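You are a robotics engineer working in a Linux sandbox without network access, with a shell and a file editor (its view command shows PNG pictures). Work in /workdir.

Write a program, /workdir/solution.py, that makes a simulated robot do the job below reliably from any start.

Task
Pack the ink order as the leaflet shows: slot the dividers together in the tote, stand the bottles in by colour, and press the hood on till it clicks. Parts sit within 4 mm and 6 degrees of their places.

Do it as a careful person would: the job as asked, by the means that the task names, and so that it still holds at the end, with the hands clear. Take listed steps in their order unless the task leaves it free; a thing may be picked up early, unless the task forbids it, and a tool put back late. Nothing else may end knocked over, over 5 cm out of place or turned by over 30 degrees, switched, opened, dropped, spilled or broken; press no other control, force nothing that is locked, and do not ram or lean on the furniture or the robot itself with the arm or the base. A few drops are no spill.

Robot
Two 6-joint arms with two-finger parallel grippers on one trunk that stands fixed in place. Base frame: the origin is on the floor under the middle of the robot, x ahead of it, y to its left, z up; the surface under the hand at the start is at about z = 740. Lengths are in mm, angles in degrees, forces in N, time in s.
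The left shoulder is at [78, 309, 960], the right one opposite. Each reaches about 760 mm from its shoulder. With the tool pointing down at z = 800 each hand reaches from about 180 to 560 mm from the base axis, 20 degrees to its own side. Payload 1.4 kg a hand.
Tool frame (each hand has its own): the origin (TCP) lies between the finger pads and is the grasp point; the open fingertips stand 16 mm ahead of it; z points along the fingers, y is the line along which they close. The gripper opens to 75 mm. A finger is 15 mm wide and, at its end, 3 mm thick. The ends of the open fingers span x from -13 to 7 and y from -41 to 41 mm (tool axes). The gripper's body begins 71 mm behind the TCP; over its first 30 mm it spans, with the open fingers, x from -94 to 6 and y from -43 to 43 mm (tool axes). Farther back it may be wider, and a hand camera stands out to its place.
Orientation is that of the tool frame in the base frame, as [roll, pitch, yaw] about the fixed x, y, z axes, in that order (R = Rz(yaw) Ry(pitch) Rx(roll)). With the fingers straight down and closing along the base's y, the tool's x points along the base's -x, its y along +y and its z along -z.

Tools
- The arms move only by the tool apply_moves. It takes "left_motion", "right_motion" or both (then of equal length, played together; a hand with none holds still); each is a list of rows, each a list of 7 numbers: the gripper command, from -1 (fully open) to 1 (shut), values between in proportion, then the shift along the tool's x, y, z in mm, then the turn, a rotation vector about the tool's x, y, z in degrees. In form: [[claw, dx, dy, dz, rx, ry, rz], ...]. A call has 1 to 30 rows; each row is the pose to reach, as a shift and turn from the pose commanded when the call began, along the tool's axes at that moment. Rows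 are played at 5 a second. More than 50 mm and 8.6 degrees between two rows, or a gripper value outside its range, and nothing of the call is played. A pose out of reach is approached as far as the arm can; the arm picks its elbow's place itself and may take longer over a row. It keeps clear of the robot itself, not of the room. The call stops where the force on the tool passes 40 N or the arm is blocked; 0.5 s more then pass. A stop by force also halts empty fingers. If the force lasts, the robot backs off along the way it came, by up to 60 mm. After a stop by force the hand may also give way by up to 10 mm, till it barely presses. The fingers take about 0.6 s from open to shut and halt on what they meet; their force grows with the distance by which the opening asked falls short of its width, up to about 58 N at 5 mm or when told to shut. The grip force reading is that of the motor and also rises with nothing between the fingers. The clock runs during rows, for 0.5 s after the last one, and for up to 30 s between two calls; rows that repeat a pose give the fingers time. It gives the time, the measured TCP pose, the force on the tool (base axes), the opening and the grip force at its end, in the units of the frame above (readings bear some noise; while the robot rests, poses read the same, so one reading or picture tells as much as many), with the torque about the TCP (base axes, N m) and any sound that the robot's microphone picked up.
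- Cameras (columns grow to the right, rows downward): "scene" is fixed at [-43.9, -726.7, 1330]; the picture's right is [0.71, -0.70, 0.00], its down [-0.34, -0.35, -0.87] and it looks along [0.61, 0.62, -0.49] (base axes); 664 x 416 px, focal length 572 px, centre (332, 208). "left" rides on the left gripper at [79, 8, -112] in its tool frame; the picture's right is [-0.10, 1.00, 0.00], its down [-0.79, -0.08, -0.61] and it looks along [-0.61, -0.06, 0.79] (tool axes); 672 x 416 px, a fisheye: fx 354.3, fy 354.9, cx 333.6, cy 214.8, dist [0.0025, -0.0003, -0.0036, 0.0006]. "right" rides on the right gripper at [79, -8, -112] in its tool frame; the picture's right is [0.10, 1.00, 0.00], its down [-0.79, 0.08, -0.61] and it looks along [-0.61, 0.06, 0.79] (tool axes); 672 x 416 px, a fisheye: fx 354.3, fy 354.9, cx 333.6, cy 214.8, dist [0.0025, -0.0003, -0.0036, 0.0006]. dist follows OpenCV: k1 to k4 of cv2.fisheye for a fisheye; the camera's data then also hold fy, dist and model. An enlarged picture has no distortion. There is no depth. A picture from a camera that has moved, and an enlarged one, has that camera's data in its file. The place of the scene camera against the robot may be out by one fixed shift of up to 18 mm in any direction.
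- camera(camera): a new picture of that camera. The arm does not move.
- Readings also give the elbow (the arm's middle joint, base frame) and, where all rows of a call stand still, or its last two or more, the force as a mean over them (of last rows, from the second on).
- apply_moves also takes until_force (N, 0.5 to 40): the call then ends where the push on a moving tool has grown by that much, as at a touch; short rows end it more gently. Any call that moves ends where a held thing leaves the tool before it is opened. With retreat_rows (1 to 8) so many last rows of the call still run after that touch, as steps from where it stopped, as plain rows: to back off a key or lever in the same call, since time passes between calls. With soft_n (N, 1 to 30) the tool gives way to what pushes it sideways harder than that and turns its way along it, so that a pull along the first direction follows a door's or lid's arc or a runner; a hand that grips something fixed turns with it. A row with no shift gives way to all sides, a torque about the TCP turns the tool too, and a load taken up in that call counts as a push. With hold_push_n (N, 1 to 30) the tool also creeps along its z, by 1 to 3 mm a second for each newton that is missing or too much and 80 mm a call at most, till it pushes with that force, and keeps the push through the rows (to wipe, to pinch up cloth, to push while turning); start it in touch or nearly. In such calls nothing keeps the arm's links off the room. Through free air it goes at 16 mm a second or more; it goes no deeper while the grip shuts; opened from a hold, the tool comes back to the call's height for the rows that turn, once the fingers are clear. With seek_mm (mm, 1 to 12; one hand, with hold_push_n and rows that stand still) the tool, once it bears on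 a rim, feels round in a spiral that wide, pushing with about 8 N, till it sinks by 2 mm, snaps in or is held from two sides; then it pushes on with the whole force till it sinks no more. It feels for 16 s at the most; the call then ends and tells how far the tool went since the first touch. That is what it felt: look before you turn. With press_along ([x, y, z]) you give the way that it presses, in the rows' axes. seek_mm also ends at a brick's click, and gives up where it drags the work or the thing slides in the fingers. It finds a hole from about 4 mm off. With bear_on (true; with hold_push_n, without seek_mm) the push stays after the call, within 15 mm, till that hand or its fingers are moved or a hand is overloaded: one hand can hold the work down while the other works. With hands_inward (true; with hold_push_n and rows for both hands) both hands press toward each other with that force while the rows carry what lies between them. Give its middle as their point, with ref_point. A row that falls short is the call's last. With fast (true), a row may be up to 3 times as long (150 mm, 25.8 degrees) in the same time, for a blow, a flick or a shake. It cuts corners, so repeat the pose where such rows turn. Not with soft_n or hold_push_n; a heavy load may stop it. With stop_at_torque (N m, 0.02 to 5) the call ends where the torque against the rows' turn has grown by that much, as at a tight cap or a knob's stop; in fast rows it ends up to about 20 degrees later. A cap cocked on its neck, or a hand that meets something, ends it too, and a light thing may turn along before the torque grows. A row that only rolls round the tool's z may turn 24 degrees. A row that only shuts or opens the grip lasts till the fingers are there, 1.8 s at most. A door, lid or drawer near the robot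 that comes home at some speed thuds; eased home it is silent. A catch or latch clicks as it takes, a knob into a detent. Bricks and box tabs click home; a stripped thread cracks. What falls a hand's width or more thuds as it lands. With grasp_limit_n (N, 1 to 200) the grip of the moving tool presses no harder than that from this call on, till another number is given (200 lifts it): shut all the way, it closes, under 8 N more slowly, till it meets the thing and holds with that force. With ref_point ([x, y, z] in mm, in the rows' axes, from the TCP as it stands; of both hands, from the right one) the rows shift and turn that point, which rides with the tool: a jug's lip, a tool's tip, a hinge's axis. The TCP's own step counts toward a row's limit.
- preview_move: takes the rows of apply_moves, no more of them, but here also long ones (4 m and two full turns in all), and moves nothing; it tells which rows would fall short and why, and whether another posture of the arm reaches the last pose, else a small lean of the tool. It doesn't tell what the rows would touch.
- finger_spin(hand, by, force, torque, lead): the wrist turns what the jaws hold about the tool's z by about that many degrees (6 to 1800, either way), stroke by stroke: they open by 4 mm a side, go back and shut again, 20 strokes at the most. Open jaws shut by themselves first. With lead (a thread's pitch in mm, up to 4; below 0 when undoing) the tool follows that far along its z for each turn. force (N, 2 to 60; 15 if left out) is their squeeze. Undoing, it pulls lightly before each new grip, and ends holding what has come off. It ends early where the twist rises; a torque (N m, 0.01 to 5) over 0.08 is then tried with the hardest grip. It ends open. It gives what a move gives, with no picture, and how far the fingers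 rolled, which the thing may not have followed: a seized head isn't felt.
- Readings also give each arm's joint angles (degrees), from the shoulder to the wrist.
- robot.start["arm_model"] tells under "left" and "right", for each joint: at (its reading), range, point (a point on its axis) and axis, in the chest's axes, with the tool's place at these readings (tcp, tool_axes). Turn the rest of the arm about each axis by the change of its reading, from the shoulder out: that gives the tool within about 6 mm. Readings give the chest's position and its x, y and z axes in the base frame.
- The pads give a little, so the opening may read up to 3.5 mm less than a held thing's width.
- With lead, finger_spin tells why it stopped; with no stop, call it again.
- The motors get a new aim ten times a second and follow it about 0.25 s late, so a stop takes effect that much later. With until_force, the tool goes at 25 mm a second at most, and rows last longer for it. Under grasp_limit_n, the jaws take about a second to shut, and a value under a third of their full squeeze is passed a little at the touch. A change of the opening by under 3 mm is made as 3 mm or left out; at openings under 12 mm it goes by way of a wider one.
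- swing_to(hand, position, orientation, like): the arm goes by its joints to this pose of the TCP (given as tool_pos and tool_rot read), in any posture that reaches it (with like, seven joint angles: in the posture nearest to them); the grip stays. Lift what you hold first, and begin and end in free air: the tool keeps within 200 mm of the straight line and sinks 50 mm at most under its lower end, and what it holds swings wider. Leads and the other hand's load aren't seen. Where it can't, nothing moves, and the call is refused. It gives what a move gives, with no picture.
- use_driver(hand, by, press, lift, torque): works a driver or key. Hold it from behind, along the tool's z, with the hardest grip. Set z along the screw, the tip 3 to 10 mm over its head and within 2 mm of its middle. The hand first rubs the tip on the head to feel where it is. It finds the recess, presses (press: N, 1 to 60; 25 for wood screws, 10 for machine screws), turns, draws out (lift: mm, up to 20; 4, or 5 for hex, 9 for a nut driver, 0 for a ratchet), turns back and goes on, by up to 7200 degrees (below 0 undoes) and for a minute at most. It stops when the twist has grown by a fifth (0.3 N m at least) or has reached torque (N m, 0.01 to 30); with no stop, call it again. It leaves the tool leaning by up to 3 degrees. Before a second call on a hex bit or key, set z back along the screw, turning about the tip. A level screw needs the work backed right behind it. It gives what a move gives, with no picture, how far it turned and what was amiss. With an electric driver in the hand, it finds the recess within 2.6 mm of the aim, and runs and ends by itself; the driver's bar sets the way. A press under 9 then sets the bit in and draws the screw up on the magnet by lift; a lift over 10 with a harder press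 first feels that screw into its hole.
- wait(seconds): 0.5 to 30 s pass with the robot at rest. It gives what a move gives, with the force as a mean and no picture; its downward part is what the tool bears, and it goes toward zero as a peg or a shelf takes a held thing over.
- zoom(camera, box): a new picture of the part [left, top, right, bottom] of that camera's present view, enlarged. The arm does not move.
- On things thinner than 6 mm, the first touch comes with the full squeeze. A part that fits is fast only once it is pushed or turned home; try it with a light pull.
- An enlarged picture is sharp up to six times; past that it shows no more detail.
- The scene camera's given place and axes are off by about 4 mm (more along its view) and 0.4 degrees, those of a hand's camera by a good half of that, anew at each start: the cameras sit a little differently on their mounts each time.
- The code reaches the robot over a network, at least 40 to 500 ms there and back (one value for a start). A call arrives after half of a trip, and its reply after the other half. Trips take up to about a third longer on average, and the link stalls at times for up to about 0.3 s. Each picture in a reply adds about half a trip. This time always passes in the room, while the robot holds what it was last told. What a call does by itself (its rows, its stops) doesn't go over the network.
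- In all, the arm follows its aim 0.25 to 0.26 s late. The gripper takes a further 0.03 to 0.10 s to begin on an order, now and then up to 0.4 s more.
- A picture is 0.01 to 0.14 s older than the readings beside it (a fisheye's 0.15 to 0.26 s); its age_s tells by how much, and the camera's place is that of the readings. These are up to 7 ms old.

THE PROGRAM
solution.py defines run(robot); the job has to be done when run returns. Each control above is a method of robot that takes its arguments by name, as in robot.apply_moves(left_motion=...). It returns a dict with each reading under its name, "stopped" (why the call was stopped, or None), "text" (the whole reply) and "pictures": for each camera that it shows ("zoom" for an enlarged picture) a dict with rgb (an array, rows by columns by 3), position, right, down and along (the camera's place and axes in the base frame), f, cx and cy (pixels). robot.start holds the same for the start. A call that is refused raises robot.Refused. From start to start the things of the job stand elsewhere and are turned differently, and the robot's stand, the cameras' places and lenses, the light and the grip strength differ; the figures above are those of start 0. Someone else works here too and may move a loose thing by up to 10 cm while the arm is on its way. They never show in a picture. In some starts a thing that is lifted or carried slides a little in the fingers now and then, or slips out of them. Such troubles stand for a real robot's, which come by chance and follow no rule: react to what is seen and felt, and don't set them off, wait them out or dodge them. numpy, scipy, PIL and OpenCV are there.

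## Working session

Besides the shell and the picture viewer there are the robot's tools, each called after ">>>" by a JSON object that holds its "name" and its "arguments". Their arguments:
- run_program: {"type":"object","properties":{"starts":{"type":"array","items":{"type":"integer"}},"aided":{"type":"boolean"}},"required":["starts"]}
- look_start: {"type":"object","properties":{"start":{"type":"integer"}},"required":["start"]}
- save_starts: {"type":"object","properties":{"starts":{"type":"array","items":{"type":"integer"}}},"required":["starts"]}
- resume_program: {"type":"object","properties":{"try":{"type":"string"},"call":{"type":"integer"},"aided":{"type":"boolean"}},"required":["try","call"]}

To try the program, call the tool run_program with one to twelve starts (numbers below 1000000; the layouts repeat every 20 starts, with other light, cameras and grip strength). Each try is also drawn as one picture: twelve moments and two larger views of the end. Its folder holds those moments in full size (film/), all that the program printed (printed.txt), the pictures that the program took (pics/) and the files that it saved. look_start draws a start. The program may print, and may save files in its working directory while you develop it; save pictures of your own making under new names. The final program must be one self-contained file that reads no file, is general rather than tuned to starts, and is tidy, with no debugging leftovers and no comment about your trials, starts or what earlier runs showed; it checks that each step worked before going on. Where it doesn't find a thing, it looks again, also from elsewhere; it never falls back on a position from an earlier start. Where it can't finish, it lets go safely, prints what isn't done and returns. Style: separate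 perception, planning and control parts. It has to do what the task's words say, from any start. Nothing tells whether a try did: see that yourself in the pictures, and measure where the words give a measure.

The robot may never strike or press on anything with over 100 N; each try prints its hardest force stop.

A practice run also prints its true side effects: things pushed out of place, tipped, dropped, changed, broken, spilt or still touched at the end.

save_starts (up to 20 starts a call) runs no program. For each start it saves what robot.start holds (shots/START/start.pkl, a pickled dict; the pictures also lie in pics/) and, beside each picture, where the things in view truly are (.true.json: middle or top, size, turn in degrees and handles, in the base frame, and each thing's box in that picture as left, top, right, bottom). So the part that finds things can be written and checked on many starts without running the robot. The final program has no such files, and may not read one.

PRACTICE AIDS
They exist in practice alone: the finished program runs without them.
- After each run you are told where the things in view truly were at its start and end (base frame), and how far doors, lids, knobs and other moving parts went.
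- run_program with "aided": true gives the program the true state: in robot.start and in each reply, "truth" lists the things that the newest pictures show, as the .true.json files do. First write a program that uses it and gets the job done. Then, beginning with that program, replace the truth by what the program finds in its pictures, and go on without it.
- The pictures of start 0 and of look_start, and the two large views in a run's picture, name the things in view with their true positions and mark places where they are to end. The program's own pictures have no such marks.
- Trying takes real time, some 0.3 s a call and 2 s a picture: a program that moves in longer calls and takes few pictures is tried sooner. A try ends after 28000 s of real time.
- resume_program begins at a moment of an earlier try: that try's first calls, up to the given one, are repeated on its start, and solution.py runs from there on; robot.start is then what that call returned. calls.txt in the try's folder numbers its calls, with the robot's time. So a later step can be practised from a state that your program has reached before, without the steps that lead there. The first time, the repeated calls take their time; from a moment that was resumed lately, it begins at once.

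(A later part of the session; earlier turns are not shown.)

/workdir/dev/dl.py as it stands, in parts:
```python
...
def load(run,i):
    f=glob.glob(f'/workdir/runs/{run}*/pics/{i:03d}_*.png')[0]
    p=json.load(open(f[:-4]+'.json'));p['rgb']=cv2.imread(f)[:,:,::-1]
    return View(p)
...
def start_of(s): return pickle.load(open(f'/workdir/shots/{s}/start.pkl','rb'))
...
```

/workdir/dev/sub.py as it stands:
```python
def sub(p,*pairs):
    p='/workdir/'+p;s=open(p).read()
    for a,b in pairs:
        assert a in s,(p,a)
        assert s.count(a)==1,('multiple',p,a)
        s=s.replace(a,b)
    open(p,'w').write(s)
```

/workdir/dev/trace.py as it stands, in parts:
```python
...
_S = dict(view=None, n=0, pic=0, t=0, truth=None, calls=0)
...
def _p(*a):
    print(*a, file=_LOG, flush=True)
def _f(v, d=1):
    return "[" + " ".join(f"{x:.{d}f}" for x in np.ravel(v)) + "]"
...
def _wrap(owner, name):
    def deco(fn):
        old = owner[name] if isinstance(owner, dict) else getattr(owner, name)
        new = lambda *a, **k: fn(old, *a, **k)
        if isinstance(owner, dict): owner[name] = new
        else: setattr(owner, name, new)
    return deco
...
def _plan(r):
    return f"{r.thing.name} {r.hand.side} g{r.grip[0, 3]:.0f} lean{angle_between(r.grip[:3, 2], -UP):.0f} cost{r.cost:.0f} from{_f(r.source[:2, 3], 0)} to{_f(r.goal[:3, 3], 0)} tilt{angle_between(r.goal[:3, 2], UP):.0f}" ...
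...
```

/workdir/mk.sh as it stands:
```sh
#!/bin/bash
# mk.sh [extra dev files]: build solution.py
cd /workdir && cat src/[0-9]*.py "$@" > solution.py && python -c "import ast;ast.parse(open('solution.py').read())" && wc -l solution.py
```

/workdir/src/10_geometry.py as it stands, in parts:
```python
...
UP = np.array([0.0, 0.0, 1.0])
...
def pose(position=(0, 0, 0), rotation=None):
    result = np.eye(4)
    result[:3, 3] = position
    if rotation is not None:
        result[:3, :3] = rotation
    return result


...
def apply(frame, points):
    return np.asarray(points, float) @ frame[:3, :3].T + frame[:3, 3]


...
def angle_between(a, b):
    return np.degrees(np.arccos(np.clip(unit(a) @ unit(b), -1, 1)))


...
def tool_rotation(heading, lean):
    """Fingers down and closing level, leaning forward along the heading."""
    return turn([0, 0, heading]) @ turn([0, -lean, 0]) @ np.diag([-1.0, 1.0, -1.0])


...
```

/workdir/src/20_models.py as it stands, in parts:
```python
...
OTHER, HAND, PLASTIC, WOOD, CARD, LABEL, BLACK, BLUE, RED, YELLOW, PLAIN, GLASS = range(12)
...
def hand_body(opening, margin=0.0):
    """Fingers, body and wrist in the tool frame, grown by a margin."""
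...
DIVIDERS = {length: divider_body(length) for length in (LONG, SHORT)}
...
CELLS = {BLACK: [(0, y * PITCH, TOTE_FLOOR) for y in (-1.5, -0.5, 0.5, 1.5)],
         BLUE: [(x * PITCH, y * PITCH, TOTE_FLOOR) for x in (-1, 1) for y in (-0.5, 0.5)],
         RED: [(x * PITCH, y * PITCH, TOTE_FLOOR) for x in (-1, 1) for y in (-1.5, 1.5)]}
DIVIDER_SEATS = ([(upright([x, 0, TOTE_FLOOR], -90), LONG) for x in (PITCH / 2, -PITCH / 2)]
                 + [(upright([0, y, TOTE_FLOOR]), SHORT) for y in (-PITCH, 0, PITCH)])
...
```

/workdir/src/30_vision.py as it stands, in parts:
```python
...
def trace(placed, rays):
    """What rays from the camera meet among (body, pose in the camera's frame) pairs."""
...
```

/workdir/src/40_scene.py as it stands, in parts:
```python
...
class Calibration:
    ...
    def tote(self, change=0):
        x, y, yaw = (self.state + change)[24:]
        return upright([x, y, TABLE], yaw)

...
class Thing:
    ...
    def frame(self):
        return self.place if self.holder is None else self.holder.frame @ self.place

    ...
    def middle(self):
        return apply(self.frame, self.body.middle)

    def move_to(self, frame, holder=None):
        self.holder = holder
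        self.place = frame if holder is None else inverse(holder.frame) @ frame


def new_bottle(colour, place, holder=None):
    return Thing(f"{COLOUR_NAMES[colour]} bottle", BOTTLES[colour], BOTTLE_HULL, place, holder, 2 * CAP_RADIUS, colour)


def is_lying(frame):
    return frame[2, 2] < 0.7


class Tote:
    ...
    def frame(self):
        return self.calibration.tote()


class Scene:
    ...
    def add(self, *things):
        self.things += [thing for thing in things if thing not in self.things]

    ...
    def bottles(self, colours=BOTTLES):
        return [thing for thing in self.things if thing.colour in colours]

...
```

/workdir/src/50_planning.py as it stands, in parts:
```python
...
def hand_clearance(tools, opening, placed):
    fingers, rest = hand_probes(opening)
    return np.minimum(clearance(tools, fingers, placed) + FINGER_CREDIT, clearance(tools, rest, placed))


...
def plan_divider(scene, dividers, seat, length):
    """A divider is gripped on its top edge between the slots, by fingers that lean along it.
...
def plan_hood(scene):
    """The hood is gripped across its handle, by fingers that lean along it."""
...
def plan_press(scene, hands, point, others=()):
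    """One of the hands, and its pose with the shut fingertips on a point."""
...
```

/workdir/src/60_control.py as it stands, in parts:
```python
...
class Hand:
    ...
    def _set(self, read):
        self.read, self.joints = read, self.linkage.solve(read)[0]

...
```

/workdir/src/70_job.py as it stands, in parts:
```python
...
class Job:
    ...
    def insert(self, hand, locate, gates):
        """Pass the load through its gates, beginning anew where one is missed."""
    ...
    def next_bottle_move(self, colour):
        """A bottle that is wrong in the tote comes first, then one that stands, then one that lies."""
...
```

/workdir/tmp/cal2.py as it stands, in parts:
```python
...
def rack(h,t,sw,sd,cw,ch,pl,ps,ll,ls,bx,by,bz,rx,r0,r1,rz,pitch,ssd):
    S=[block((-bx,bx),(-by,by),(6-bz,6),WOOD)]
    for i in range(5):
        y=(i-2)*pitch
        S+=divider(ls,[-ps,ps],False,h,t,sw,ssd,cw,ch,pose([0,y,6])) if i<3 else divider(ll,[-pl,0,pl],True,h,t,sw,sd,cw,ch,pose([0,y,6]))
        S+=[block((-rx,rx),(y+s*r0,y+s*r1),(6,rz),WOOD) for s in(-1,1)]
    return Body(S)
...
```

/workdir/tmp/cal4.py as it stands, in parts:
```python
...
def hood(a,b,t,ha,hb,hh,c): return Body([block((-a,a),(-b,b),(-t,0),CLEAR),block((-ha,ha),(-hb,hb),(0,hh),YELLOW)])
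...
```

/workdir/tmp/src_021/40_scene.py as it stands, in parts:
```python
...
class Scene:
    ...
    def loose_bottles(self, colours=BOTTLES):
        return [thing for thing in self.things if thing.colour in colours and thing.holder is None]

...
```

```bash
        """Lead the load along a gate's way; the soft wrist lets it slide along what it meets."""
        tools = [self.tote.frame @ frame @ inverse(hand.load.place) for frame in gate.way]
        hand.follow(straight_path(hand, *tools, step=2.5), touching=True)
        locate()
        return self.height_over(hand.load, gate) < gate.passed

    def hover(self, hand, gate, height):
        """Carry the load to some height over a gate."""
        self.travel(hand, shifted(self.tote.frame @ gate.goal, height * UP) @ inverse(hand.load.place),
                    apply(hand.load.place, gate.key))

    def insert(self, hand, locate, gates):
        """Pass the load through its gates, beginning anew where one is missed."""
        for _ in range(4):
            locate()
            if all((self.feel_through if gate.way else self.enter)(hand, locate, gate) for gate in gates):
                return
            start = shifted(self.tote.frame @ gates[0].goal, 2 * HOVER * UP)
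            hand.follow(straight_path(hand, start @ inverse(hand.load.place)), touching=True)
        raise Failure(f"the {hand.load.name} did not go in")

    def sink(self, hand, goal, level_at, end_at):
        """Take the load down in line with a pose, from one height over it to another."""
        frame = self.tote.frame @ goal
        level_at = min(level_at, hand.load.frame[2, 3] - frame[2, 3])
        tools = [shifted(frame, height * UP) @ inverse(hand.load.place) for height in (level_at, end_at)]
        hand.follow(straight_path(hand, *tools, step=4.0), touching=True)

    def seated(self, frame, seat):
        errors = offset(self.tote.frame @ seat, frame)
        return np.abs(errors[:2]).max() < 4 and errors[2] < 2 and np.abs(errors[3:5]).max() < 3.5

    def bear_down(self, posts, most):
        """Press with the fingertips of (hand, pose) pairs, by turns and up to a force each.  Tells of a click."""
        for hand, tool in posts:
            hand.follow(straight_path(hand, shifted(tool, -4 * UP), step=3.0), touching=True)
            hand.heard = ""
        clicked = False
        for force, (hand, tool) in itertools.product(np.arange(6, most + 1, 4), posts):
            sunk = (apply(hand.frame, FINGERTIP) - apply(tool, FINGERTIP)) * UP
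            stopped = hand.push(hand.joints_for(shifted(tool, sunk))[0], force)
            clicked = "snap" in hand.heard or "click" in hand.heard
            if clicked or stopped:
                break
        for hand, _ in posts:
            hand.push(hand.joints, 0)
        for hand, _ in posts:
            self.rise(hand, 45)
        return clicked

    # ---- finding things ----

    def look_for(self, name, hand, find, places, origin=(0, 0, 0)):
        for place in places:
            self.stand(hand, place, origin)
            if find(hand, hand.look()):
                return
        raise Failure(f"the {name} was not found")

    def survey(self):
        """Find the tote with each hand's camera, and then the other things."""
        def find_tote(hand, view):
            self.scene.fix_on_fingers(hand, view)
            return self.scene.fix_on_tote(hand, view, 0.48)

        self.look_for("tote", self.right, find_tote, TOTE_VIEWS, self.tote.frame[:3, 3])
        self.survey_bottles()
        self.stand_by_tote(self.right, WATCH[LONG])
        self.scene.fix_on_tote(self.right, self.right.look())
        self.look_for("tote", self.left, find_tote, TOTE_VIEWS, self.tote.frame[:3, 3])
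        self.look_for("rack", self.left, self.scene.find_rack, RACK_VIEWS, self.tote.frame[:3, 3])
        self.look_for("hood", self.left, self.scene.find_hood, HOOD_VIEWS)

    def survey_bottles(self):
        """Look over the table until as many bottles of each colour are known as there are cells."""
        for place in BOTTLE_VIEWS:
            self.stand(self.right, place)
            view = self.right.look()
            self.scene.fix_on_tote(self.right, view)
            self.scene.find_bottles(self.right, view, toppled=self.retrying)
            if all(len(self.scene.bottles([colour])) == len(cells) for colour, cells in CELLS.items()):
                return

    def inspect_cells(self):
        self.stand(self.left, PARKED)
        self.look_for("tote", self.right, lambda hand, view: self.scene.fix_on_tote(hand, view)
                      and not self.scene.find_packed(hand, view), TOTE_VIEWS, self.tote.frame[:3, 3])

    def watch(self, watcher, thing, guesses=None):
        """Measure a thing against the tote, both in one picture."""
        points = np.vstack([apply(t.frame, t.body.corners) for t in (self.tote, thing)])
        for own in ([3, 3, 3, 1.5, 1.5, 1.5], [8, 8, 8, 5, 5, 3]):
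            view = watcher.look(points)
            if self.scene.fix_on_tote(watcher, view, 0.3) and self.scene.measure(
                    watcher, view, thing, own, 0.25, guesses, 0 if guesses else 4):
                return thing.frame
        raise Failure(f"the {thing.name} could not be seen at the tote")

    def see_held(self, hand):
        """Measure the tote, and a held bottle, in the hand's own picture."""
        view = hand.look()
        self.scene.fix_on_tote(hand, view)
        if hand.load.colour in BOTTLES:
            self.scene.measure(hand, view, hand.load, [1.5, 1.5, 1.5, 1, 1, 0.1], 0.3)

    # ---- dividers ----

    def take_divider(self, plan):
        hand, scene = plan.hand, self.scene

        def locate():
            if not scene.measure(hand, hand.look(), plan.thing.holder or plan.thing, [2, 2, 1, 0.3, 0.3, 1]):
                raise Failure(f"the {plan.thing.name} is not where it was")

        self.poise(plan, 55)
        self.steer(hand, locate, partial(plan.poised, 34), [4, 2, 4, 2, 2, 2], 3)
        self.steer(hand, locate, partial(plan.poised, 0), [2.5, 1.5, 2.5, 1.2, 1.5, 1.2], 3)
        self.grasp(plan)
        self.rise(hand, 35)

    def set_divider(self, plan, seat, length):
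        hand, watcher, divider = plan.hand, plan.hand.partner, plan.thing
        if (self.tote.frame @ seat)[:3, 0] @ plan.goal[:3, 0] < 0:
            seat = seat @ upright([0, 0, 0], 180)
        _, _, height, roll, _, _ = offset(self.tote.frame @ seat, plan.goal)
        gates, locate = divider_gates(seat, length, roll), partial(self.watch, watcher, divider)
        self.hover(hand, gates[0], 3 * HOVER)
        self.see_held(hand)
        self.stand_by_tote(watcher, WATCH[length])
        self.insert(hand, locate, gates)
        goal = shifted(seat, height * UP)
        for overshoot in (3, 7, 12) if height < 40 else ():
            self.sink(hand, goal, TOTE_RIM - TOTE_FLOOR - 20 - height, -overshoot)
            if self.seated(locate(), goal):
                break
        if abs(roll) > 5:
            self.right_up(hand, seat)
        else:
            self.release(hand, DIVIDER_OPENING, self.tote)
        self.rise(hand, max(45 - height, 30))
        self.settle(divider, watcher, seat, length)

    def right_up(self, hand, seat):
        """Let a leaning divider go, and push it upright with the finger that it leans on."""
        across = (self.tote.frame @ seat)[:3, 1]
        gap = across @ ((self.tote.frame @ seat)[:3, 3] - hand.frame[:3, 3])
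        self.release(hand, 12, self.tote)
        beyond = shifted(hand.frame, (gap + 4.5 * np.sign(gap)) * across)
        hand.follow(straight_path(hand, beyond, step=2.0), touching=True)

    def settle(self, divider, watcher, seat, length):
        """See that a divider stands on the tote's floor; push it down if it does not."""
        for _ in range(4):
            guesses = [shifted(self.tote.frame @ seat, height * UP) for height in range(0, 50, 9)]
            if self.seated(self.watch(watcher, divider, guesses + [divider.frame]), seat):
                divider.place = seat
                return
            raised = np.sign(divider.frame[2, 0]) * (abs(divider.frame[2, 0]) > 0.03)
            along = 68 * raised or (20 if length == LONG else 0)
            hand, tool = plan_press(self.scene, self.hands, apply(divider.frame, [along, 0, DIVIDER_HEIGHT]))
            self.stand(hand.partner, PARKED)
            hand.claw = 1.0
            self.travel(hand, shifted(tool, 25 * UP))
            self.steer(hand, lambda: self.scene.fix_on_tote(hand, hand.look()), lambda: shifted(tool, 6 * UP),
                       [1.5, 1.5, 3, 3, 3, 3], 4)
            self.bear_down([(hand, tool)], 10)
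            self.stand(watcher.partner, PARKED)
            self.stand_by_tote(watcher, WATCH[length])
        raise Failure(f"the {divider.name} does not stand on the tote's floor")

    def pack_divider(self, seat, length):
        scene = self.scene
        if self.retrying:
            self.stand(self.right, PARKED)
            self.look_for("rack", self.left, scene.find_rack, RACK_VIEWS, self.tote.frame[:3, 3])
        waiting = [d for d in scene.dividers if d.holder is scene.rack and d.body is DIVIDERS[length]]
        plan = plan_divider(scene, waiting, seat, length)
        if plan.hand is None:
            raise Failure("no way was found to put a divider in")
        if plan.hand is self.right:
            self.stand(self.left, ASIDE)
        else:
            self.stand_by_tote(self.right, WATCH[length])
        self.take_divider(plan)
        self.set_divider(plan, seat, length)

    # ---- bottles ----

    def take_bottle(self, plan):
        hand, bottle, scene = plan.hand, plan.thing, self.scene

        def locate():
            own = [1, 3, 3, 2, 0.3, 0.1] if is_lying(bottle.frame) else [3, 3, 1, 0.3, 0.3, 0.1]
            if not scene.measure(hand, hand.look(), bottle, own, 0.35):
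                raise Failure(f"the {bottle.name} is not where it was")
            plan.keep_turn(CAP_CENTRE)

        self.poise(plan, 45)
        scene.find_bottles(hand, hand.look())
        plan.keep_turn(CAP_CENTRE)
        if bottle not in scene.things or hand_clearance([plan.poised(0)], plan.opening, obstacles(scene, bottle)) < 0:
            raise Failure(f"things have moved round the {bottle.name}")
        self.steer(hand, locate, partial(plan.poised, 40), [9, 9, 12, 4, 4, 4], 2)
        hand.follow(straight_path(hand, plan.poised(28), plan.poised(0)))
        self.steer(hand, locate, partial(plan.poised, 0), [3, 2.5, 2.5, 2, 2.5, 4], 3)
        self.grasp(plan)
        self.rise(hand, BOTTLE_HEIGHT + 15, bottle.place[:3, 3])

    def set_bottle(self, plan):
        hand, bottle = plan.hand, plan.thing
        seat = inverse(self.tote.frame) @ plan.goal
        seat = upright(min(CELLS[bottle.colour], key=lambda cell: np.linalg.norm(cell - seat[:3, 3])), yaw_of(seat))
        mouth, floor = bottle_gates(seat)
        self.hover(hand, mouth, 42)
        self.insert(hand, partial(self.see_held, hand), [mouth])
        self.sink(hand, seat, 55, HOVER + 2)
        if not self.enter(hand, lambda: None, floor):
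            raise Failure(f"the {bottle.name} did not go down in its cell")
        self.release(hand, BOTTLE_OPENING - 4, self.tote)
        bottle.place = seat
        self.rise(hand, 45)

    def next_bottle_move(self, colour):
        """A bottle that is wrong in the tote comes first, then one that stands, then one that lies."""
        scene = self.scene
        waiting = [bottle for bottle in scene.bottles([colour]) if not scene.is_packed(bottle)]
        standing = [bottle for bottle in waiting if not is_lying(bottle.frame)]
        standing = [bottle for bottle in standing if bottle.holder is self.tote][:1] or standing
        cells = [cell for cell in CELLS[colour] if scene.bottle_in(cell) in (None, *standing)]
        plans = itertools.chain((plan_bottle(scene, standing, cells) for _ in standing[:1]),
                                (plan_raising(scene, bottle) for bottle in waiting if is_lying(bottle.frame)),
                                (plan_clearing(scene, bottle) for bottle in waiting))
        plan = next((plan for plan in plans if plan.hand), None)
        if plan is None:
            raise Failure(f"no way was found to put a {COLOUR_NAMES[colour]} bottle in" if waiting
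                          else f"a {COLOUR_NAMES[colour]} bottle was not found")
        return plan

    def pack_bottles(self, colour):
        def complete():
            return sum(map(self.scene.is_packed, self.scene.bottles([colour]))) == len(CELLS[colour])

        if self.retrying:
            self.inspect_cells()
        self.stand(self.left, PARKED)
        self.survey_bottles()
        for _ in range(14):
            if complete():
                self.inspect_cells()
                if complete():
                    return
            plan = self.next_bottle_move(colour)
            self.stand(plan.hand.partner, PARKED)
            self.take_bottle(plan)
            if np.all(np.abs(apply(inverse(self.tote.frame), plan.goal[:3, 3])[:2]) < TOTE_INSIDE):
                self.set_bottle(plan)
            else:
                self.set_down(plan.hand, plan.goal)
        raise Failure(f"the {COLOUR_NAMES[colour]} bottles are not all in their cells")

    # ---- hood ----

    def take_hood(self, plan):
        hand, hood = plan.hand, plan.thing

        def locate():
            if not self.scene.measure(hand, hand.look(), hood, [3, 3, 1, 0.3, 0.3, 1], 0.4, body=HANDLE):
                raise Failure("the hood is not where it was")
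            plan.keep_turn(np.subtract(HANDLE_CENTRE, [HANDLE_SIZE[0], 0, 0]))

        self.poise(plan, 60)
        self.steer(hand, locate, partial(plan.poised, 52), [8, 5, 8, 3, 3, 3], 2)
        hand.follow(straight_path(hand, plan.poised(30), plan.poised(2)))
        self.steer(hand, lambda: None, partial(plan.poised, 0), [2, 3, 3, 2, 2, 2], 3)
        self.grasp(plan)
        self.rise(hand, max(CLEAR - 15 - hood.frame[2, 3], 40))

    def set_hood(self, plan):
        hand, watcher, hood = plan.hand, plan.hand.partner, plan.thing
        seat = inverse(self.tote.frame) @ plan.goal

        def room(gates):
            frames = np.array([gates[0].goal, *gates[1].way])
            return hand.joints_for(self.tote.frame @ frames @ inverse(hood.place))[1].min()

        gates = max((hood_gates(seat, corner) for corner in itertools.product((-1, 1), repeat=2)), key=room)
        self.hover(hand, gates[0], 65)
        for place in HOOD_WATCH:
            self.stand_by_tote(watcher, place)
            self.watch(watcher, hood)
        self.hover(hand, gates[0], 3 * HOVER)
        self.insert(hand, partial(self.watch, watcher, hood), gates)
        self.release(hand, HOOD_OPENING, self.tote)
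        self.rise(hand, 45)

    def hood_sits(self):
        """Whether the hood rests level on the tote's flange, by the mean of two views."""
        hood, errors = self.scene.hood, []
        self.stand(self.left, PARKED)
        for place in HOOD_WATCH[::-1]:
            self.stand_by_tote(self.right, place)
            errors.append(offset(self.tote.frame, self.watch(self.right, hood))[:3] - HOOD_SEAT[:3, 3])
        return np.abs(np.mean(errors, 0)).max() < 4 and angle_between(hood.frame[:3, 2], UP) < 3.5

    def press_hood(self):
        """Both hands press on the hood's top, one at each end."""
        self.stand(self.right, PARKED)
        posts = []
        for hand, y in ((self.left, 78), (self.right, -78)):
            point = apply(self.tote.frame, [0, y, TOTE_FLANGE + HOOD_SIZE[2]])
            posts.append(plan_press(self.scene, [hand], point, [(hand_body(0), tool) for _, tool in posts]))
            hand.claw = 1.0
            self.travel(hand, shifted(posts[-1][1], 30 * UP))
        if not self.bear_down(posts, 22):
            raise Failure("the hood did not click")

    def close_tote(self):
        hood = self.scene.hood
        if hood.holder is not self.tote or not self.hood_sits():
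            self.stand(self.right, PARKED)
            if hood.holder is None:
                self.look_for("hood", self.left, self.scene.find_hood, HOOD_VIEWS)
            plan = plan_hood(self.scene)
            if plan.hand is None:
                raise Failure("no way was found to put the hood on")
            self.stand(plan.hand.partner, PARKED)
            self.take_hood(plan)
            self.set_hood(plan)
            if not self.hood_sits():
                raise Failure("the hood does not sit on the tote")
        self.press_hood()

    # ---- the whole ----

    def steps(self):
        return [("finding the things", self.survey),
                *[(f"divider {number}", partial(self.pack_divider, *seat))
                  for number, seat in enumerate(DIVIDER_SEATS, 1)],
                *[(f"the {name} bottles", partial(self.pack_bottles, colour)) for colour, name in COLOUR_NAMES.items()],
                ("the hood", self.close_tote)]

    def persist(self, name, step):
        """Do a step; where it fails, let go and begin it anew.  Tells whether it was done."""
        for attempt in range(ATTEMPTS):
            self.retrying = attempt > 0
            try:
                if self.retrying:
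                    self.let_go()
                step()
                return True
            except Failure as failure:
                print(f"Setback with {name}: {failure}.")
                if isinstance(failure, Slipped):
                    self.scene.forget(failure.thing)
        return False

    def withdraw(self):
        self.let_go()
        for hand in self.hands:
            self.stand(hand, PARKED)


def run(robot):
    job = Job(robot)
    steps = job.steps()
    while steps and job.persist(*steps[0]):
        steps.pop(0)
    job.persist("withdrawing", job.withdraw)
    print("Not done: " + ", ".join(name for name, _ in steps) + "." if steps else "The order is packed.")
E
python - <<'E'
import sys;sys.path.insert(0,'/workdir/dev')
from sub import sub
sub('/workdir/dev/trace.py',
('''if r.hand else "none"''','''if r.hand else "none"'''),
('''r = old(*a, **k); _p(" plan", _plan(r[0]), r[1]); return r''','''r = old(*a, **k); _p(" plan", _plan(r)); return r
for _n in ("plan_raising", "plan_clearing", "plan_hood"):
    @_wrap(globals(), _n)
    def _(old, *a, **k):
        r = old(*a, **k); _p(" plan", old.__name__, _plan(r)); return r
@_wrap(Scene, "find_packed")
def _(old, self, *a, **k):
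    r = old(self, *a, **k); _p("  packed", *[b.name[:3] + _f(b.place[:3, 3] - min(CELLS[b.colour], key=lambda c: np.linalg.norm(c - b.place[:3, 3]))) for b in self.bottles() if b.holder is self.tote]); return r
_print = print
def print(*a, **k):
    if "file" not in k: _p("!!", *a, f"call {_S['calls']} t {_S['t']:.0f}")
    _print(*a, **k)'''),
('''_p("  bottles", *[b.name[:3] + _f(b.frame[:2, 3], 0) for b in self.loose_bottles()], len(self.loose_bottles()))''','''_p("  bottles", *[b.name[:3] + "~" * int(is_lying(b.frame)) + _f(b.middle[:2], 0) for b in self.bottles() if b.holder is None], len(self.bottles()))'''),
('''        _p(f"== {name}", *[getattr(x, "name", x)''','''        a0 = a; a = [x.thing if isinstance(x, Transfer) else x for x in a]
        _p(f"== {name}", *[getattr(x, "name", x)'''),
('''        r = old(self, *a, **k)
        for x in a:''','''        r = old(self, *a0, **k)
        for x in a:'''),
('"stand_bottle", "press", "right_up"','"set_down", "bear_down", "press_hood", "inspect_cells", "survey_bottles", "let_go", "right_up"'),
(''', [k for k in self.reply if not k.startswith(("left", "right", "chest"))] if force == 0 else "")''',')'))
E
./mk.sh dev/trace.py; cat tmp/t10.py | head -30; cat tmp/f3.py
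```

```text
2230 solution.py
import sys;sys.path.insert(0,'dev');sys.path.insert(0,'tmp')
from dl import *
class R: pass
def setup(s):
    r=R();r.start=start_of(s);C=Calibration({a:Linkage(r.start,a) for a in('left','right')});H={a:Hand(r,a,C) for a in('left','right')};return r,C,H,Scene(C,H)
def at(H,rec):
    side,v,rep,G=rec;H[side]._take(rep);H[side]._set(v.camera@inverse(H[side].mount));return H[side],v
def desc(t): return None if t is None else f'g{t.grip[0,3]:.0f} l{angle_between(t.grip[:3,2],-UP):.0f} c{t.cost:.0f}'
if __name__=='__main__':
  for s in range(int(sys.argv[1]),20,2):
    r,C,H,sc=setup(s);S=survey(s);t=time.time();home=H['right'].read
    ok=[sc.fix_on_tote(*at(H,S[2])),sc.fix_on_tote(*at(H,S[7]))];H['right']._set(home)
    ok+=[sc.fix_on_tote(*at(H,S[5])),sc.fix_on_tote(*at(H,S[2])),sc.find_rack(*at(H,S[1])),sc.find_hood(*at(H,S[0]))]
    out=[]
    for i,goal in ((3,upright([25,0,7.6],-90)),(4,upright([-25,0,7.6],-90)),(0,upright([0,-50,7.6])),(1,upright([0,0,7.6])),(2,upright([0,50,7.6]))):
        d=sc.dividers[i];G=sc.tote.frame@goal
        out.append(desc(plan_transfer(sc,H['left'],d,alike(d.frame,(0,180)),alike(G,(0,180)),divider_grips(RACK_LENGTHS[i]),16,(30,65 if i>2 else 82))));d.move_to(G,sc.tote)
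    out.append(desc(plan_transfer(sc,H['left'],sc.hood,alike(sc.hood.frame,(0,180)),alike(sc.tote.frame@upright([0,0,49],-90),(0,180)),hood_grips(),30,(30,68))))
    print(s,np.array(ok,int),C.state[24:].round(),sc.rack.frame[:3,3].round(),sc.hood.frame[:3,3].round(),'|',*out,'%.1fs'%(time.time()-t),sep=' ',flush=True)
from lw import *
CELLS={BLACK:[(0,y,7.6) for y in (-75,-25,25,75)],BLUE:[(x,y,7.6) for x in (-50,50) for y in (-25,25)],RED:[(x,y,7.6) for x in (-50,50) for y in (-75,75)]}
for s in range(int(sys.argv[1]),20,2):
    C,H,sc=world(s);out=[];t=time.process_time()
    for L,seat in [(LONG,upright([x,0,7.6],-90)) for x in (25,-25)]+[(SHORT,upright([0,y,7.6])) for y in (-50,0,50)]:
        p=plan_divider(sc,[d for d in sc.dividers if d.holder is sc.rack and d.body is DIVIDERS[L]],seat,L)
        if p.hand is None: out.append('NONE');continue
        e=offset(sc.tote.frame@seat,p.goal)
        out.append(f"{p.hand.side[0]}{sc.dividers.index(p.thing)}g{p.grip[0,3]:.0f}l{angle_between(p.grip[:3,2],-UP):.0f}"+(f"h{e[2]:.0f}r{angle_between(p.goal[:3,2],UP):.0f}" if e[2]>1 else '')+f"c{p.cost:.0f}");p.thing.move_to(sc.tote.frame@seat,sc.tote)
    out.append('|')
    for c,cells in CELLS.items():
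        cells=list(cells)
        for k in range(9):
            if not cells: break
            p,cell=plan_bottle(sc,sc.loose_bottles([c]),cells)
            if p.hand is None: out.append('NONE');break
            out.append(f"{p.hand.side[0]}{angle_between(p.grip[:3,2],-UP):.0f}c{p.cost:.0f}"+('' if cell else '>'))
            p.thing.move_to(p.goal,sc.tote if cell else None)
            if cell: cells.remove(cell)
    print(s,*out,'%.0fs'%(time.process_time()-t),flush=True)Traceback (most recent call last):
  File "<stdin>", line 3, in <module>
  File "/workdir/dev/sub.py", line 2, in sub
    p='/workdir/'+p;s=open(p).read()
                      ~~~~^^^
FileNotFoundError: [Errno 2] No such file or directory: '/workdir//workdir/dev/trace.py'
```

```bash
cd /workdir && export OMP_NUM_THREADS=1; python - <<'E'
import sys;sys.path.insert(0,'/workdir/dev')
from sub import sub
sub('dev/trace.py',
('''r = old(*a, **k); _p(" plan", _plan(r[0]), r[1]); return r''','''r = old(*a, **k); _p(" plan", _plan(r)); return r
for _n in ("plan_raising", "plan_clearing", "plan_hood"):
    @_wrap(globals(), _n)
    def _(old, *a, **k):
        r = old(*a, **k); _p(" plan", old.__name__, _plan(r)); return r
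@_wrap(Scene, "find_packed")
def _(old, self, *a, **k):
    r = old(self, *a, **k); _p("  packed", *[b.name[:3] + _f(b.place[:3, 3] - min(CELLS[b.colour], key=lambda c: np.linalg.norm(c - b.place[:3, 3]))) for b in self.bottles() if b.holder is self.tote]); return r
_print = print
def print(*a, **k):
    if "file" not in k: _p("!!", *a, f"call {_S['calls']} t {_S['t']:.0f}")
    _print(*a, **k)'''),
('''_p("  bottles", *[b.name[:3] + _f(b.frame[:2, 3], 0) for b in self.loose_bottles()], len(self.loose_bottles()))''','''_p("  bottles", *[b.name[:3] + "~" * int(is_lying(b.frame)) + _f(b.middle[:2], 0) for b in self.bottles() if b.holder is None], len(self.bottles()))'''),
('''        _p(f"== {name}", *[getattr(x, "name", x)''','''        a0 = a; a = [x.thing if isinstance(x, Transfer) else x for x in a]
        _p(f"== {name}", *[getattr(x, "name", x)'''),
('''        r = old(self, *a, **k)
        for x in a:''','''        r = old(self, *a0, **k)
        for x in a:'''),
('"stand_bottle", "press", "right_up"','"set_down", "bear_down", "press_hood", "inspect_cells", "survey_bottles", "let_go", "right_up"'),
(''', [k for k in self.reply if not k.startswith(("left", "right", "chest"))] if force == 0 else "")''',')'))
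E
./mk.sh dev/trace.py
cat > tmp/lw.py <<'E'
import sys;sys.path.insert(0,'/workdir/dev');sys.path.insert(0,'/workdir/tmp')
from dl import *
LAY={**pickle.load(open('/workdir/tmp/lay0.pkl','rb')),**pickle.load(open('/workdir/tmp/lay1.pkl','rb'))}
COL=dict(black=BLACK,blue=BLUE,red=RED)
class R: pass
def world(s,bottles=True,packed=False):
    r=R();r.start=start_of(s);job=Job(r);sc=job.scene;C=sc.calibration;l=LAY[s];t=np.array(l['tote'])
    C.state[24:26]=[585.5 if s==19 else 534.5,round((t[1]+10)/50)*50-10 if s!=14 else 36]
    sc.rack.place=l['rack'];sc.hood.place=l['hood'];sc.add(sc.rack,sc.hood,*sc.dividers)
    if packed:
        for d,(seat,n) in zip(sc.dividers[::-1],DIVIDER_SEATS): d.holder,d.place=sc.tote,seat
    for c,xy in l['bottles']+l.get('extra',[]) if bottles else []: sc.add(new_bottle(COL[c],pose([*xy,740])))
    for k,h in sc.hands.items(): h._set(pose([300,400 if k=='left' else -400,1050],tool_rotation(0,0)))
    return job,sc
def lean(p): return angle_between(p.grip[:3,2],-UP)*np.sign(p.grip[0,2])
E
cat > tmp/f3.py <<'E'
from lw import *
for s in range(int(sys.argv[1]),20,2):
    job,sc=world(s);out=[];t=time.process_time()
    for seat,L in DIVIDER_SEATS:
        p=plan_divider(sc,[d for d in sc.dividers if d.holder is sc.rack and d.body is DIVIDERS[L]],seat,L)
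        if p.hand is None: out.append('NONE');continue
        out.append(f"{p.hand.side[0]}c{p.cost:.0f}");p.thing.move_to(sc.tote.frame@seat,sc.tote)
    out.append('|')
    for c in CELLS:
        for k in range(9):
            if all(map(sc.is_packed,sc.bottles([c]))): break
            try: p=job.next_bottle_move(c)
            except Failure as e: out.append('NONE');break
            cell=p.goal[2,3]>742
            out.append(f"{p.hand.side[0]}{lean(p):.0f}c{p.cost:.0f}"+('' if cell else '>'))
            p.thing.move_to(p.goal,sc.tote if cell else None)
    p=plan_hood(sc);out.append(f"| {p.hand and p.hand.side[0]}{lean(p):.0f}")
    sc.hood.move_to(p.goal,sc.tote);posts=[]
    for hand,y in ((job.left,78),(job.right,-78)):
        posts.append(plan_press(sc,[hand],apply(sc.tote.frame,[0,y,116.7]),[(hand_body(0),t) for _,t in posts]))
        T=posts[-1][1];out.append(f"l{angle_between(T[:3,2],-UP):.0f}h{np.degrees(np.arctan2(T[1,2],T[0,2])):.0f}")
    out.append('gap%.0f'%(hand_clearance([posts[1][1]],0,[(hand_body(0),posts[0][1])])[0]))
    print(s,*out,'%.0fs'%(time.process_time()-t),flush=True)
E
(python tmp/f3.py 0 > tmp/o0 2>&1 &  python tmp/f3.py 1 > tmp/o1 2>&1; wait); cat tmp/o0 tmp/o1
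```

```text
2242 solution.py
0 lc70 lc14 lc33 lc28 lc28 | r43c42 r35c41 r28c40 r30c41 r45c43 r40c43 r28c40 r28c40 r53c81 r35c42 r33c41 r25c36 | l60 l23h-25 l20h25 gap21 7s
2 lc70 lc13 lc33 lc28 lc27 | r43c42 r35c41 r28c40 r30c41 r45c43 r40c43 r28c40 r48c88 r53c80 r35c42 r33c41 r25c36 | l60 l23h-25 l20h25 gap21 10s
4 lc84 lc23 lc56 lc34 lc29 | r35c41 r28c40 r30c41 r28c40 r40c41 r38c42 r28c40 r55c73 r45c61 r33c41 r25c36 r30c40 | l65 l28h-30 l18h20 gap29 6s
6 lc86 lc24 lc71 lc34 lc29 | r35c41 r28c40 r30c41 r28c40 r40c41 r38c42 r28c40 r25c40 r45c61 r33c41 r25c36 r25c34 | l65 l28h-30 l18h20 gap29 7s
8 lc71 lc13 lc32 lc27 lc27 | r43c42 r35c41 r28c40 r33c42 r45c43 r40c42 r28c40 r28c40 r53c81 r35c42 r33c41 r40c44 | l60 l23h-25 l20h25 gap21 6s
10 lc71 lc15 lc34 lc29 lc28 | r43c42 r35c41 r28c40 r50c72 r45c43 r40c43 r28c40 r38c42 r53c81 r35c42 r33c41 r35c41 | l60 l23h-25 l20h25 gap21 6s
12 lc86 lc24 lc50 lc35 lc29 | r35c41 r28c40 r30c41 r28c40 r40c41 r38c43 r28c40 r43c45 r45c61 r33c41 r25c36 r35c42 | l65 l28h-30 l18h20 gap29 6s
14 lc51 lc8 lc28 lc27 lc20 | r48c44 r40c43 r35c41 r30c40 l38c49 r43c51 r28c40 r48c52 l55c70 r40c43 r40c42 r28c40 | l58 l20h-20 l25h30 gap30 6s
16 lc71 lc13 lc32 lc27 lc27 | r43c42 r35c41 r28c40 r30c41 r45c43 r40c43 r28c40 r28c40 r53c81 r35c42 r33c41 r25c36 | l60 l23h-25 l20h25 gap21 7s
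18 lc71 lc14 lc34 lc28 lc28 | r43c42 r35c41 r28c40 r30c41 r45c43 r40c43 r28c40 r40c44 r53c81 r35c42 r33c40 r25c36 | l60 l23h-25 l20h25 gap21 6s
1 lc71 lc14 lc34 lc29 lc28 | r43c42 r35c41 r28c40 r30c41 r45c43 r40c43 r28c40 r28c40 r53c80 r35c42 r33c41 r25c36 | l60 l23h-25 l20h25 gap21 7s
3 lc86 lc24 lc70 lc35 lc29 | r35c41 r28c40 r30c41 r35c43 r40c42 r38c43 r28c40 r25c40 r45c61 r33c41 r25c36 r43c103 | l65 l28h-30 l18h20 gap29 11s
5 lc71 lc13 lc32 lc27 lc27 | r43c42 r35c41 r28c40 r30c41 r45c43 r40c43 r28c40 r28c40 r53c80 r35c42 r33c41 r25c36 | l60 l23h-25 l20h25 gap21 7s
7 lc71 lc14 lc32 lc27 lc26 | r43c42 r35c41 r28c40 r43c62 r45c43 r40c43 r28c40 r35c41 r53c81 r35c42 r33c41 r43c146 | l60 l23h-25 l20h25 gap21 11s
9 lc70 lc14 lc33 lc28 lc28 | r43c42 r35c41 r28c40 r35c44 r45c43 r40c43 r28c40 r28c40 r53c80 r35c42 r33c41 r25c36 | l60 l23h-25 l20h25 gap21 6s
11 lc85 lc24 lc70 lc34 lc29 | r35c40 r28c40 r30c41 r28c40 r40c41 r38c42 r28c40 r25c40 r45c61 r33c41 r25c36 r25c34 | l65 l28h-30 l18h20 gap29 7s
13 lc97 lc49 rc72 lc43 lc33 | r28c40 r30c41 r28c40 r28c41 r35c40 r33c41 r28c40 r50c59 r40c49 r30c41 r25c36 r33c41 | l70 l33h-35 l15h15 gap30 6s
15 lc70 lc14 lc33 lc28 lc28 | r43c42 r35c41 r28c40 r30c41 r45c43 r40c43 r28c40 r48c53 r53c81 r35c42 r33c41 r38c42 | l60 l23h-25 l20h25 gap21 6s
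17 lc70 lc14 lc33 lc28 lc28 | r43c42 r35c41 r28c40 r30c41 r45c43 r40c43 r28c40 r45c47 r53c80 r35c42 r33c40 r25c36 | l60 l23h-25 l20h25 gap21 6s
19 lc138 lc88 rc61 lc40 lc34 | r45c43 r40c43 r35c42 r55c119 r50c48 r45c51 r28c40 r60c153 r55c84 r43c50 r38c42 r35c42 | l75 l38h-30 l28h15 gap30 13s
```

```bash
cd /workdir; ls; ls src dev; wc -l src/*; cat mk.sh; cat dev/sum.sh
```

```text
dev
mk.sh
pics
runs
shots
solution.py
src
start0
tmp
dev:
crop.py
dl.py
ex1.py
ex2.py
ex3.py
ex4.py
ex5.py
exlib.py
hood1.py
kin.py
ov.py
show.py
sub.py
sum.sh
trace.py

src:
10_geometry.py
20_models.py
25_kinematics.py
30_vision.py
40_scene.py
50_planning.py
60_control.py
70_job.py
   222 src/10_geometry.py
   156 src/20_models.py
    63 src/25_kinematics.py
   286 src/30_vision.py
   309 src/40_scene.py
   333 src/50_planning.py
   213 src/60_control.py
   530 src/70_job.py
  2112 total
#!/bin/bash
# mk.sh [extra dev files]: build solution.py
cd /workdir && cat src/[0-9]*.py "$@" > solution.py && python -c "import ast;ast.parse(open('solution.py').read())" && wc -l solution.py
#!/bin/bash
# sum.sh NNN : one line per start
for d in /workdir/runs/$1_start*; do echo "$(basename $d) picks $(grep -c '^== take_.* call' $d/log.txt) presses $(grep -c '^== press' $d/log.txt) feelF $(grep -c 'feel False' $d/log.txt) enterF $(grep -c 'enter False' $d/log.txt) seatF $(grep -c 'seated False' $d/log.txt) steerF $(grep -c 'steer False' $d/log.txt) | $(grep -v '^calls' $d/printed.txt | head -3 | tr '\n' ' ' | cut -c1-150) $(grep '^calls' $d/printed.txt)"; grep -n "stopped" $d/log.txt | sed 's/dq.*\] b/b/' | cut -c1-170; done
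```

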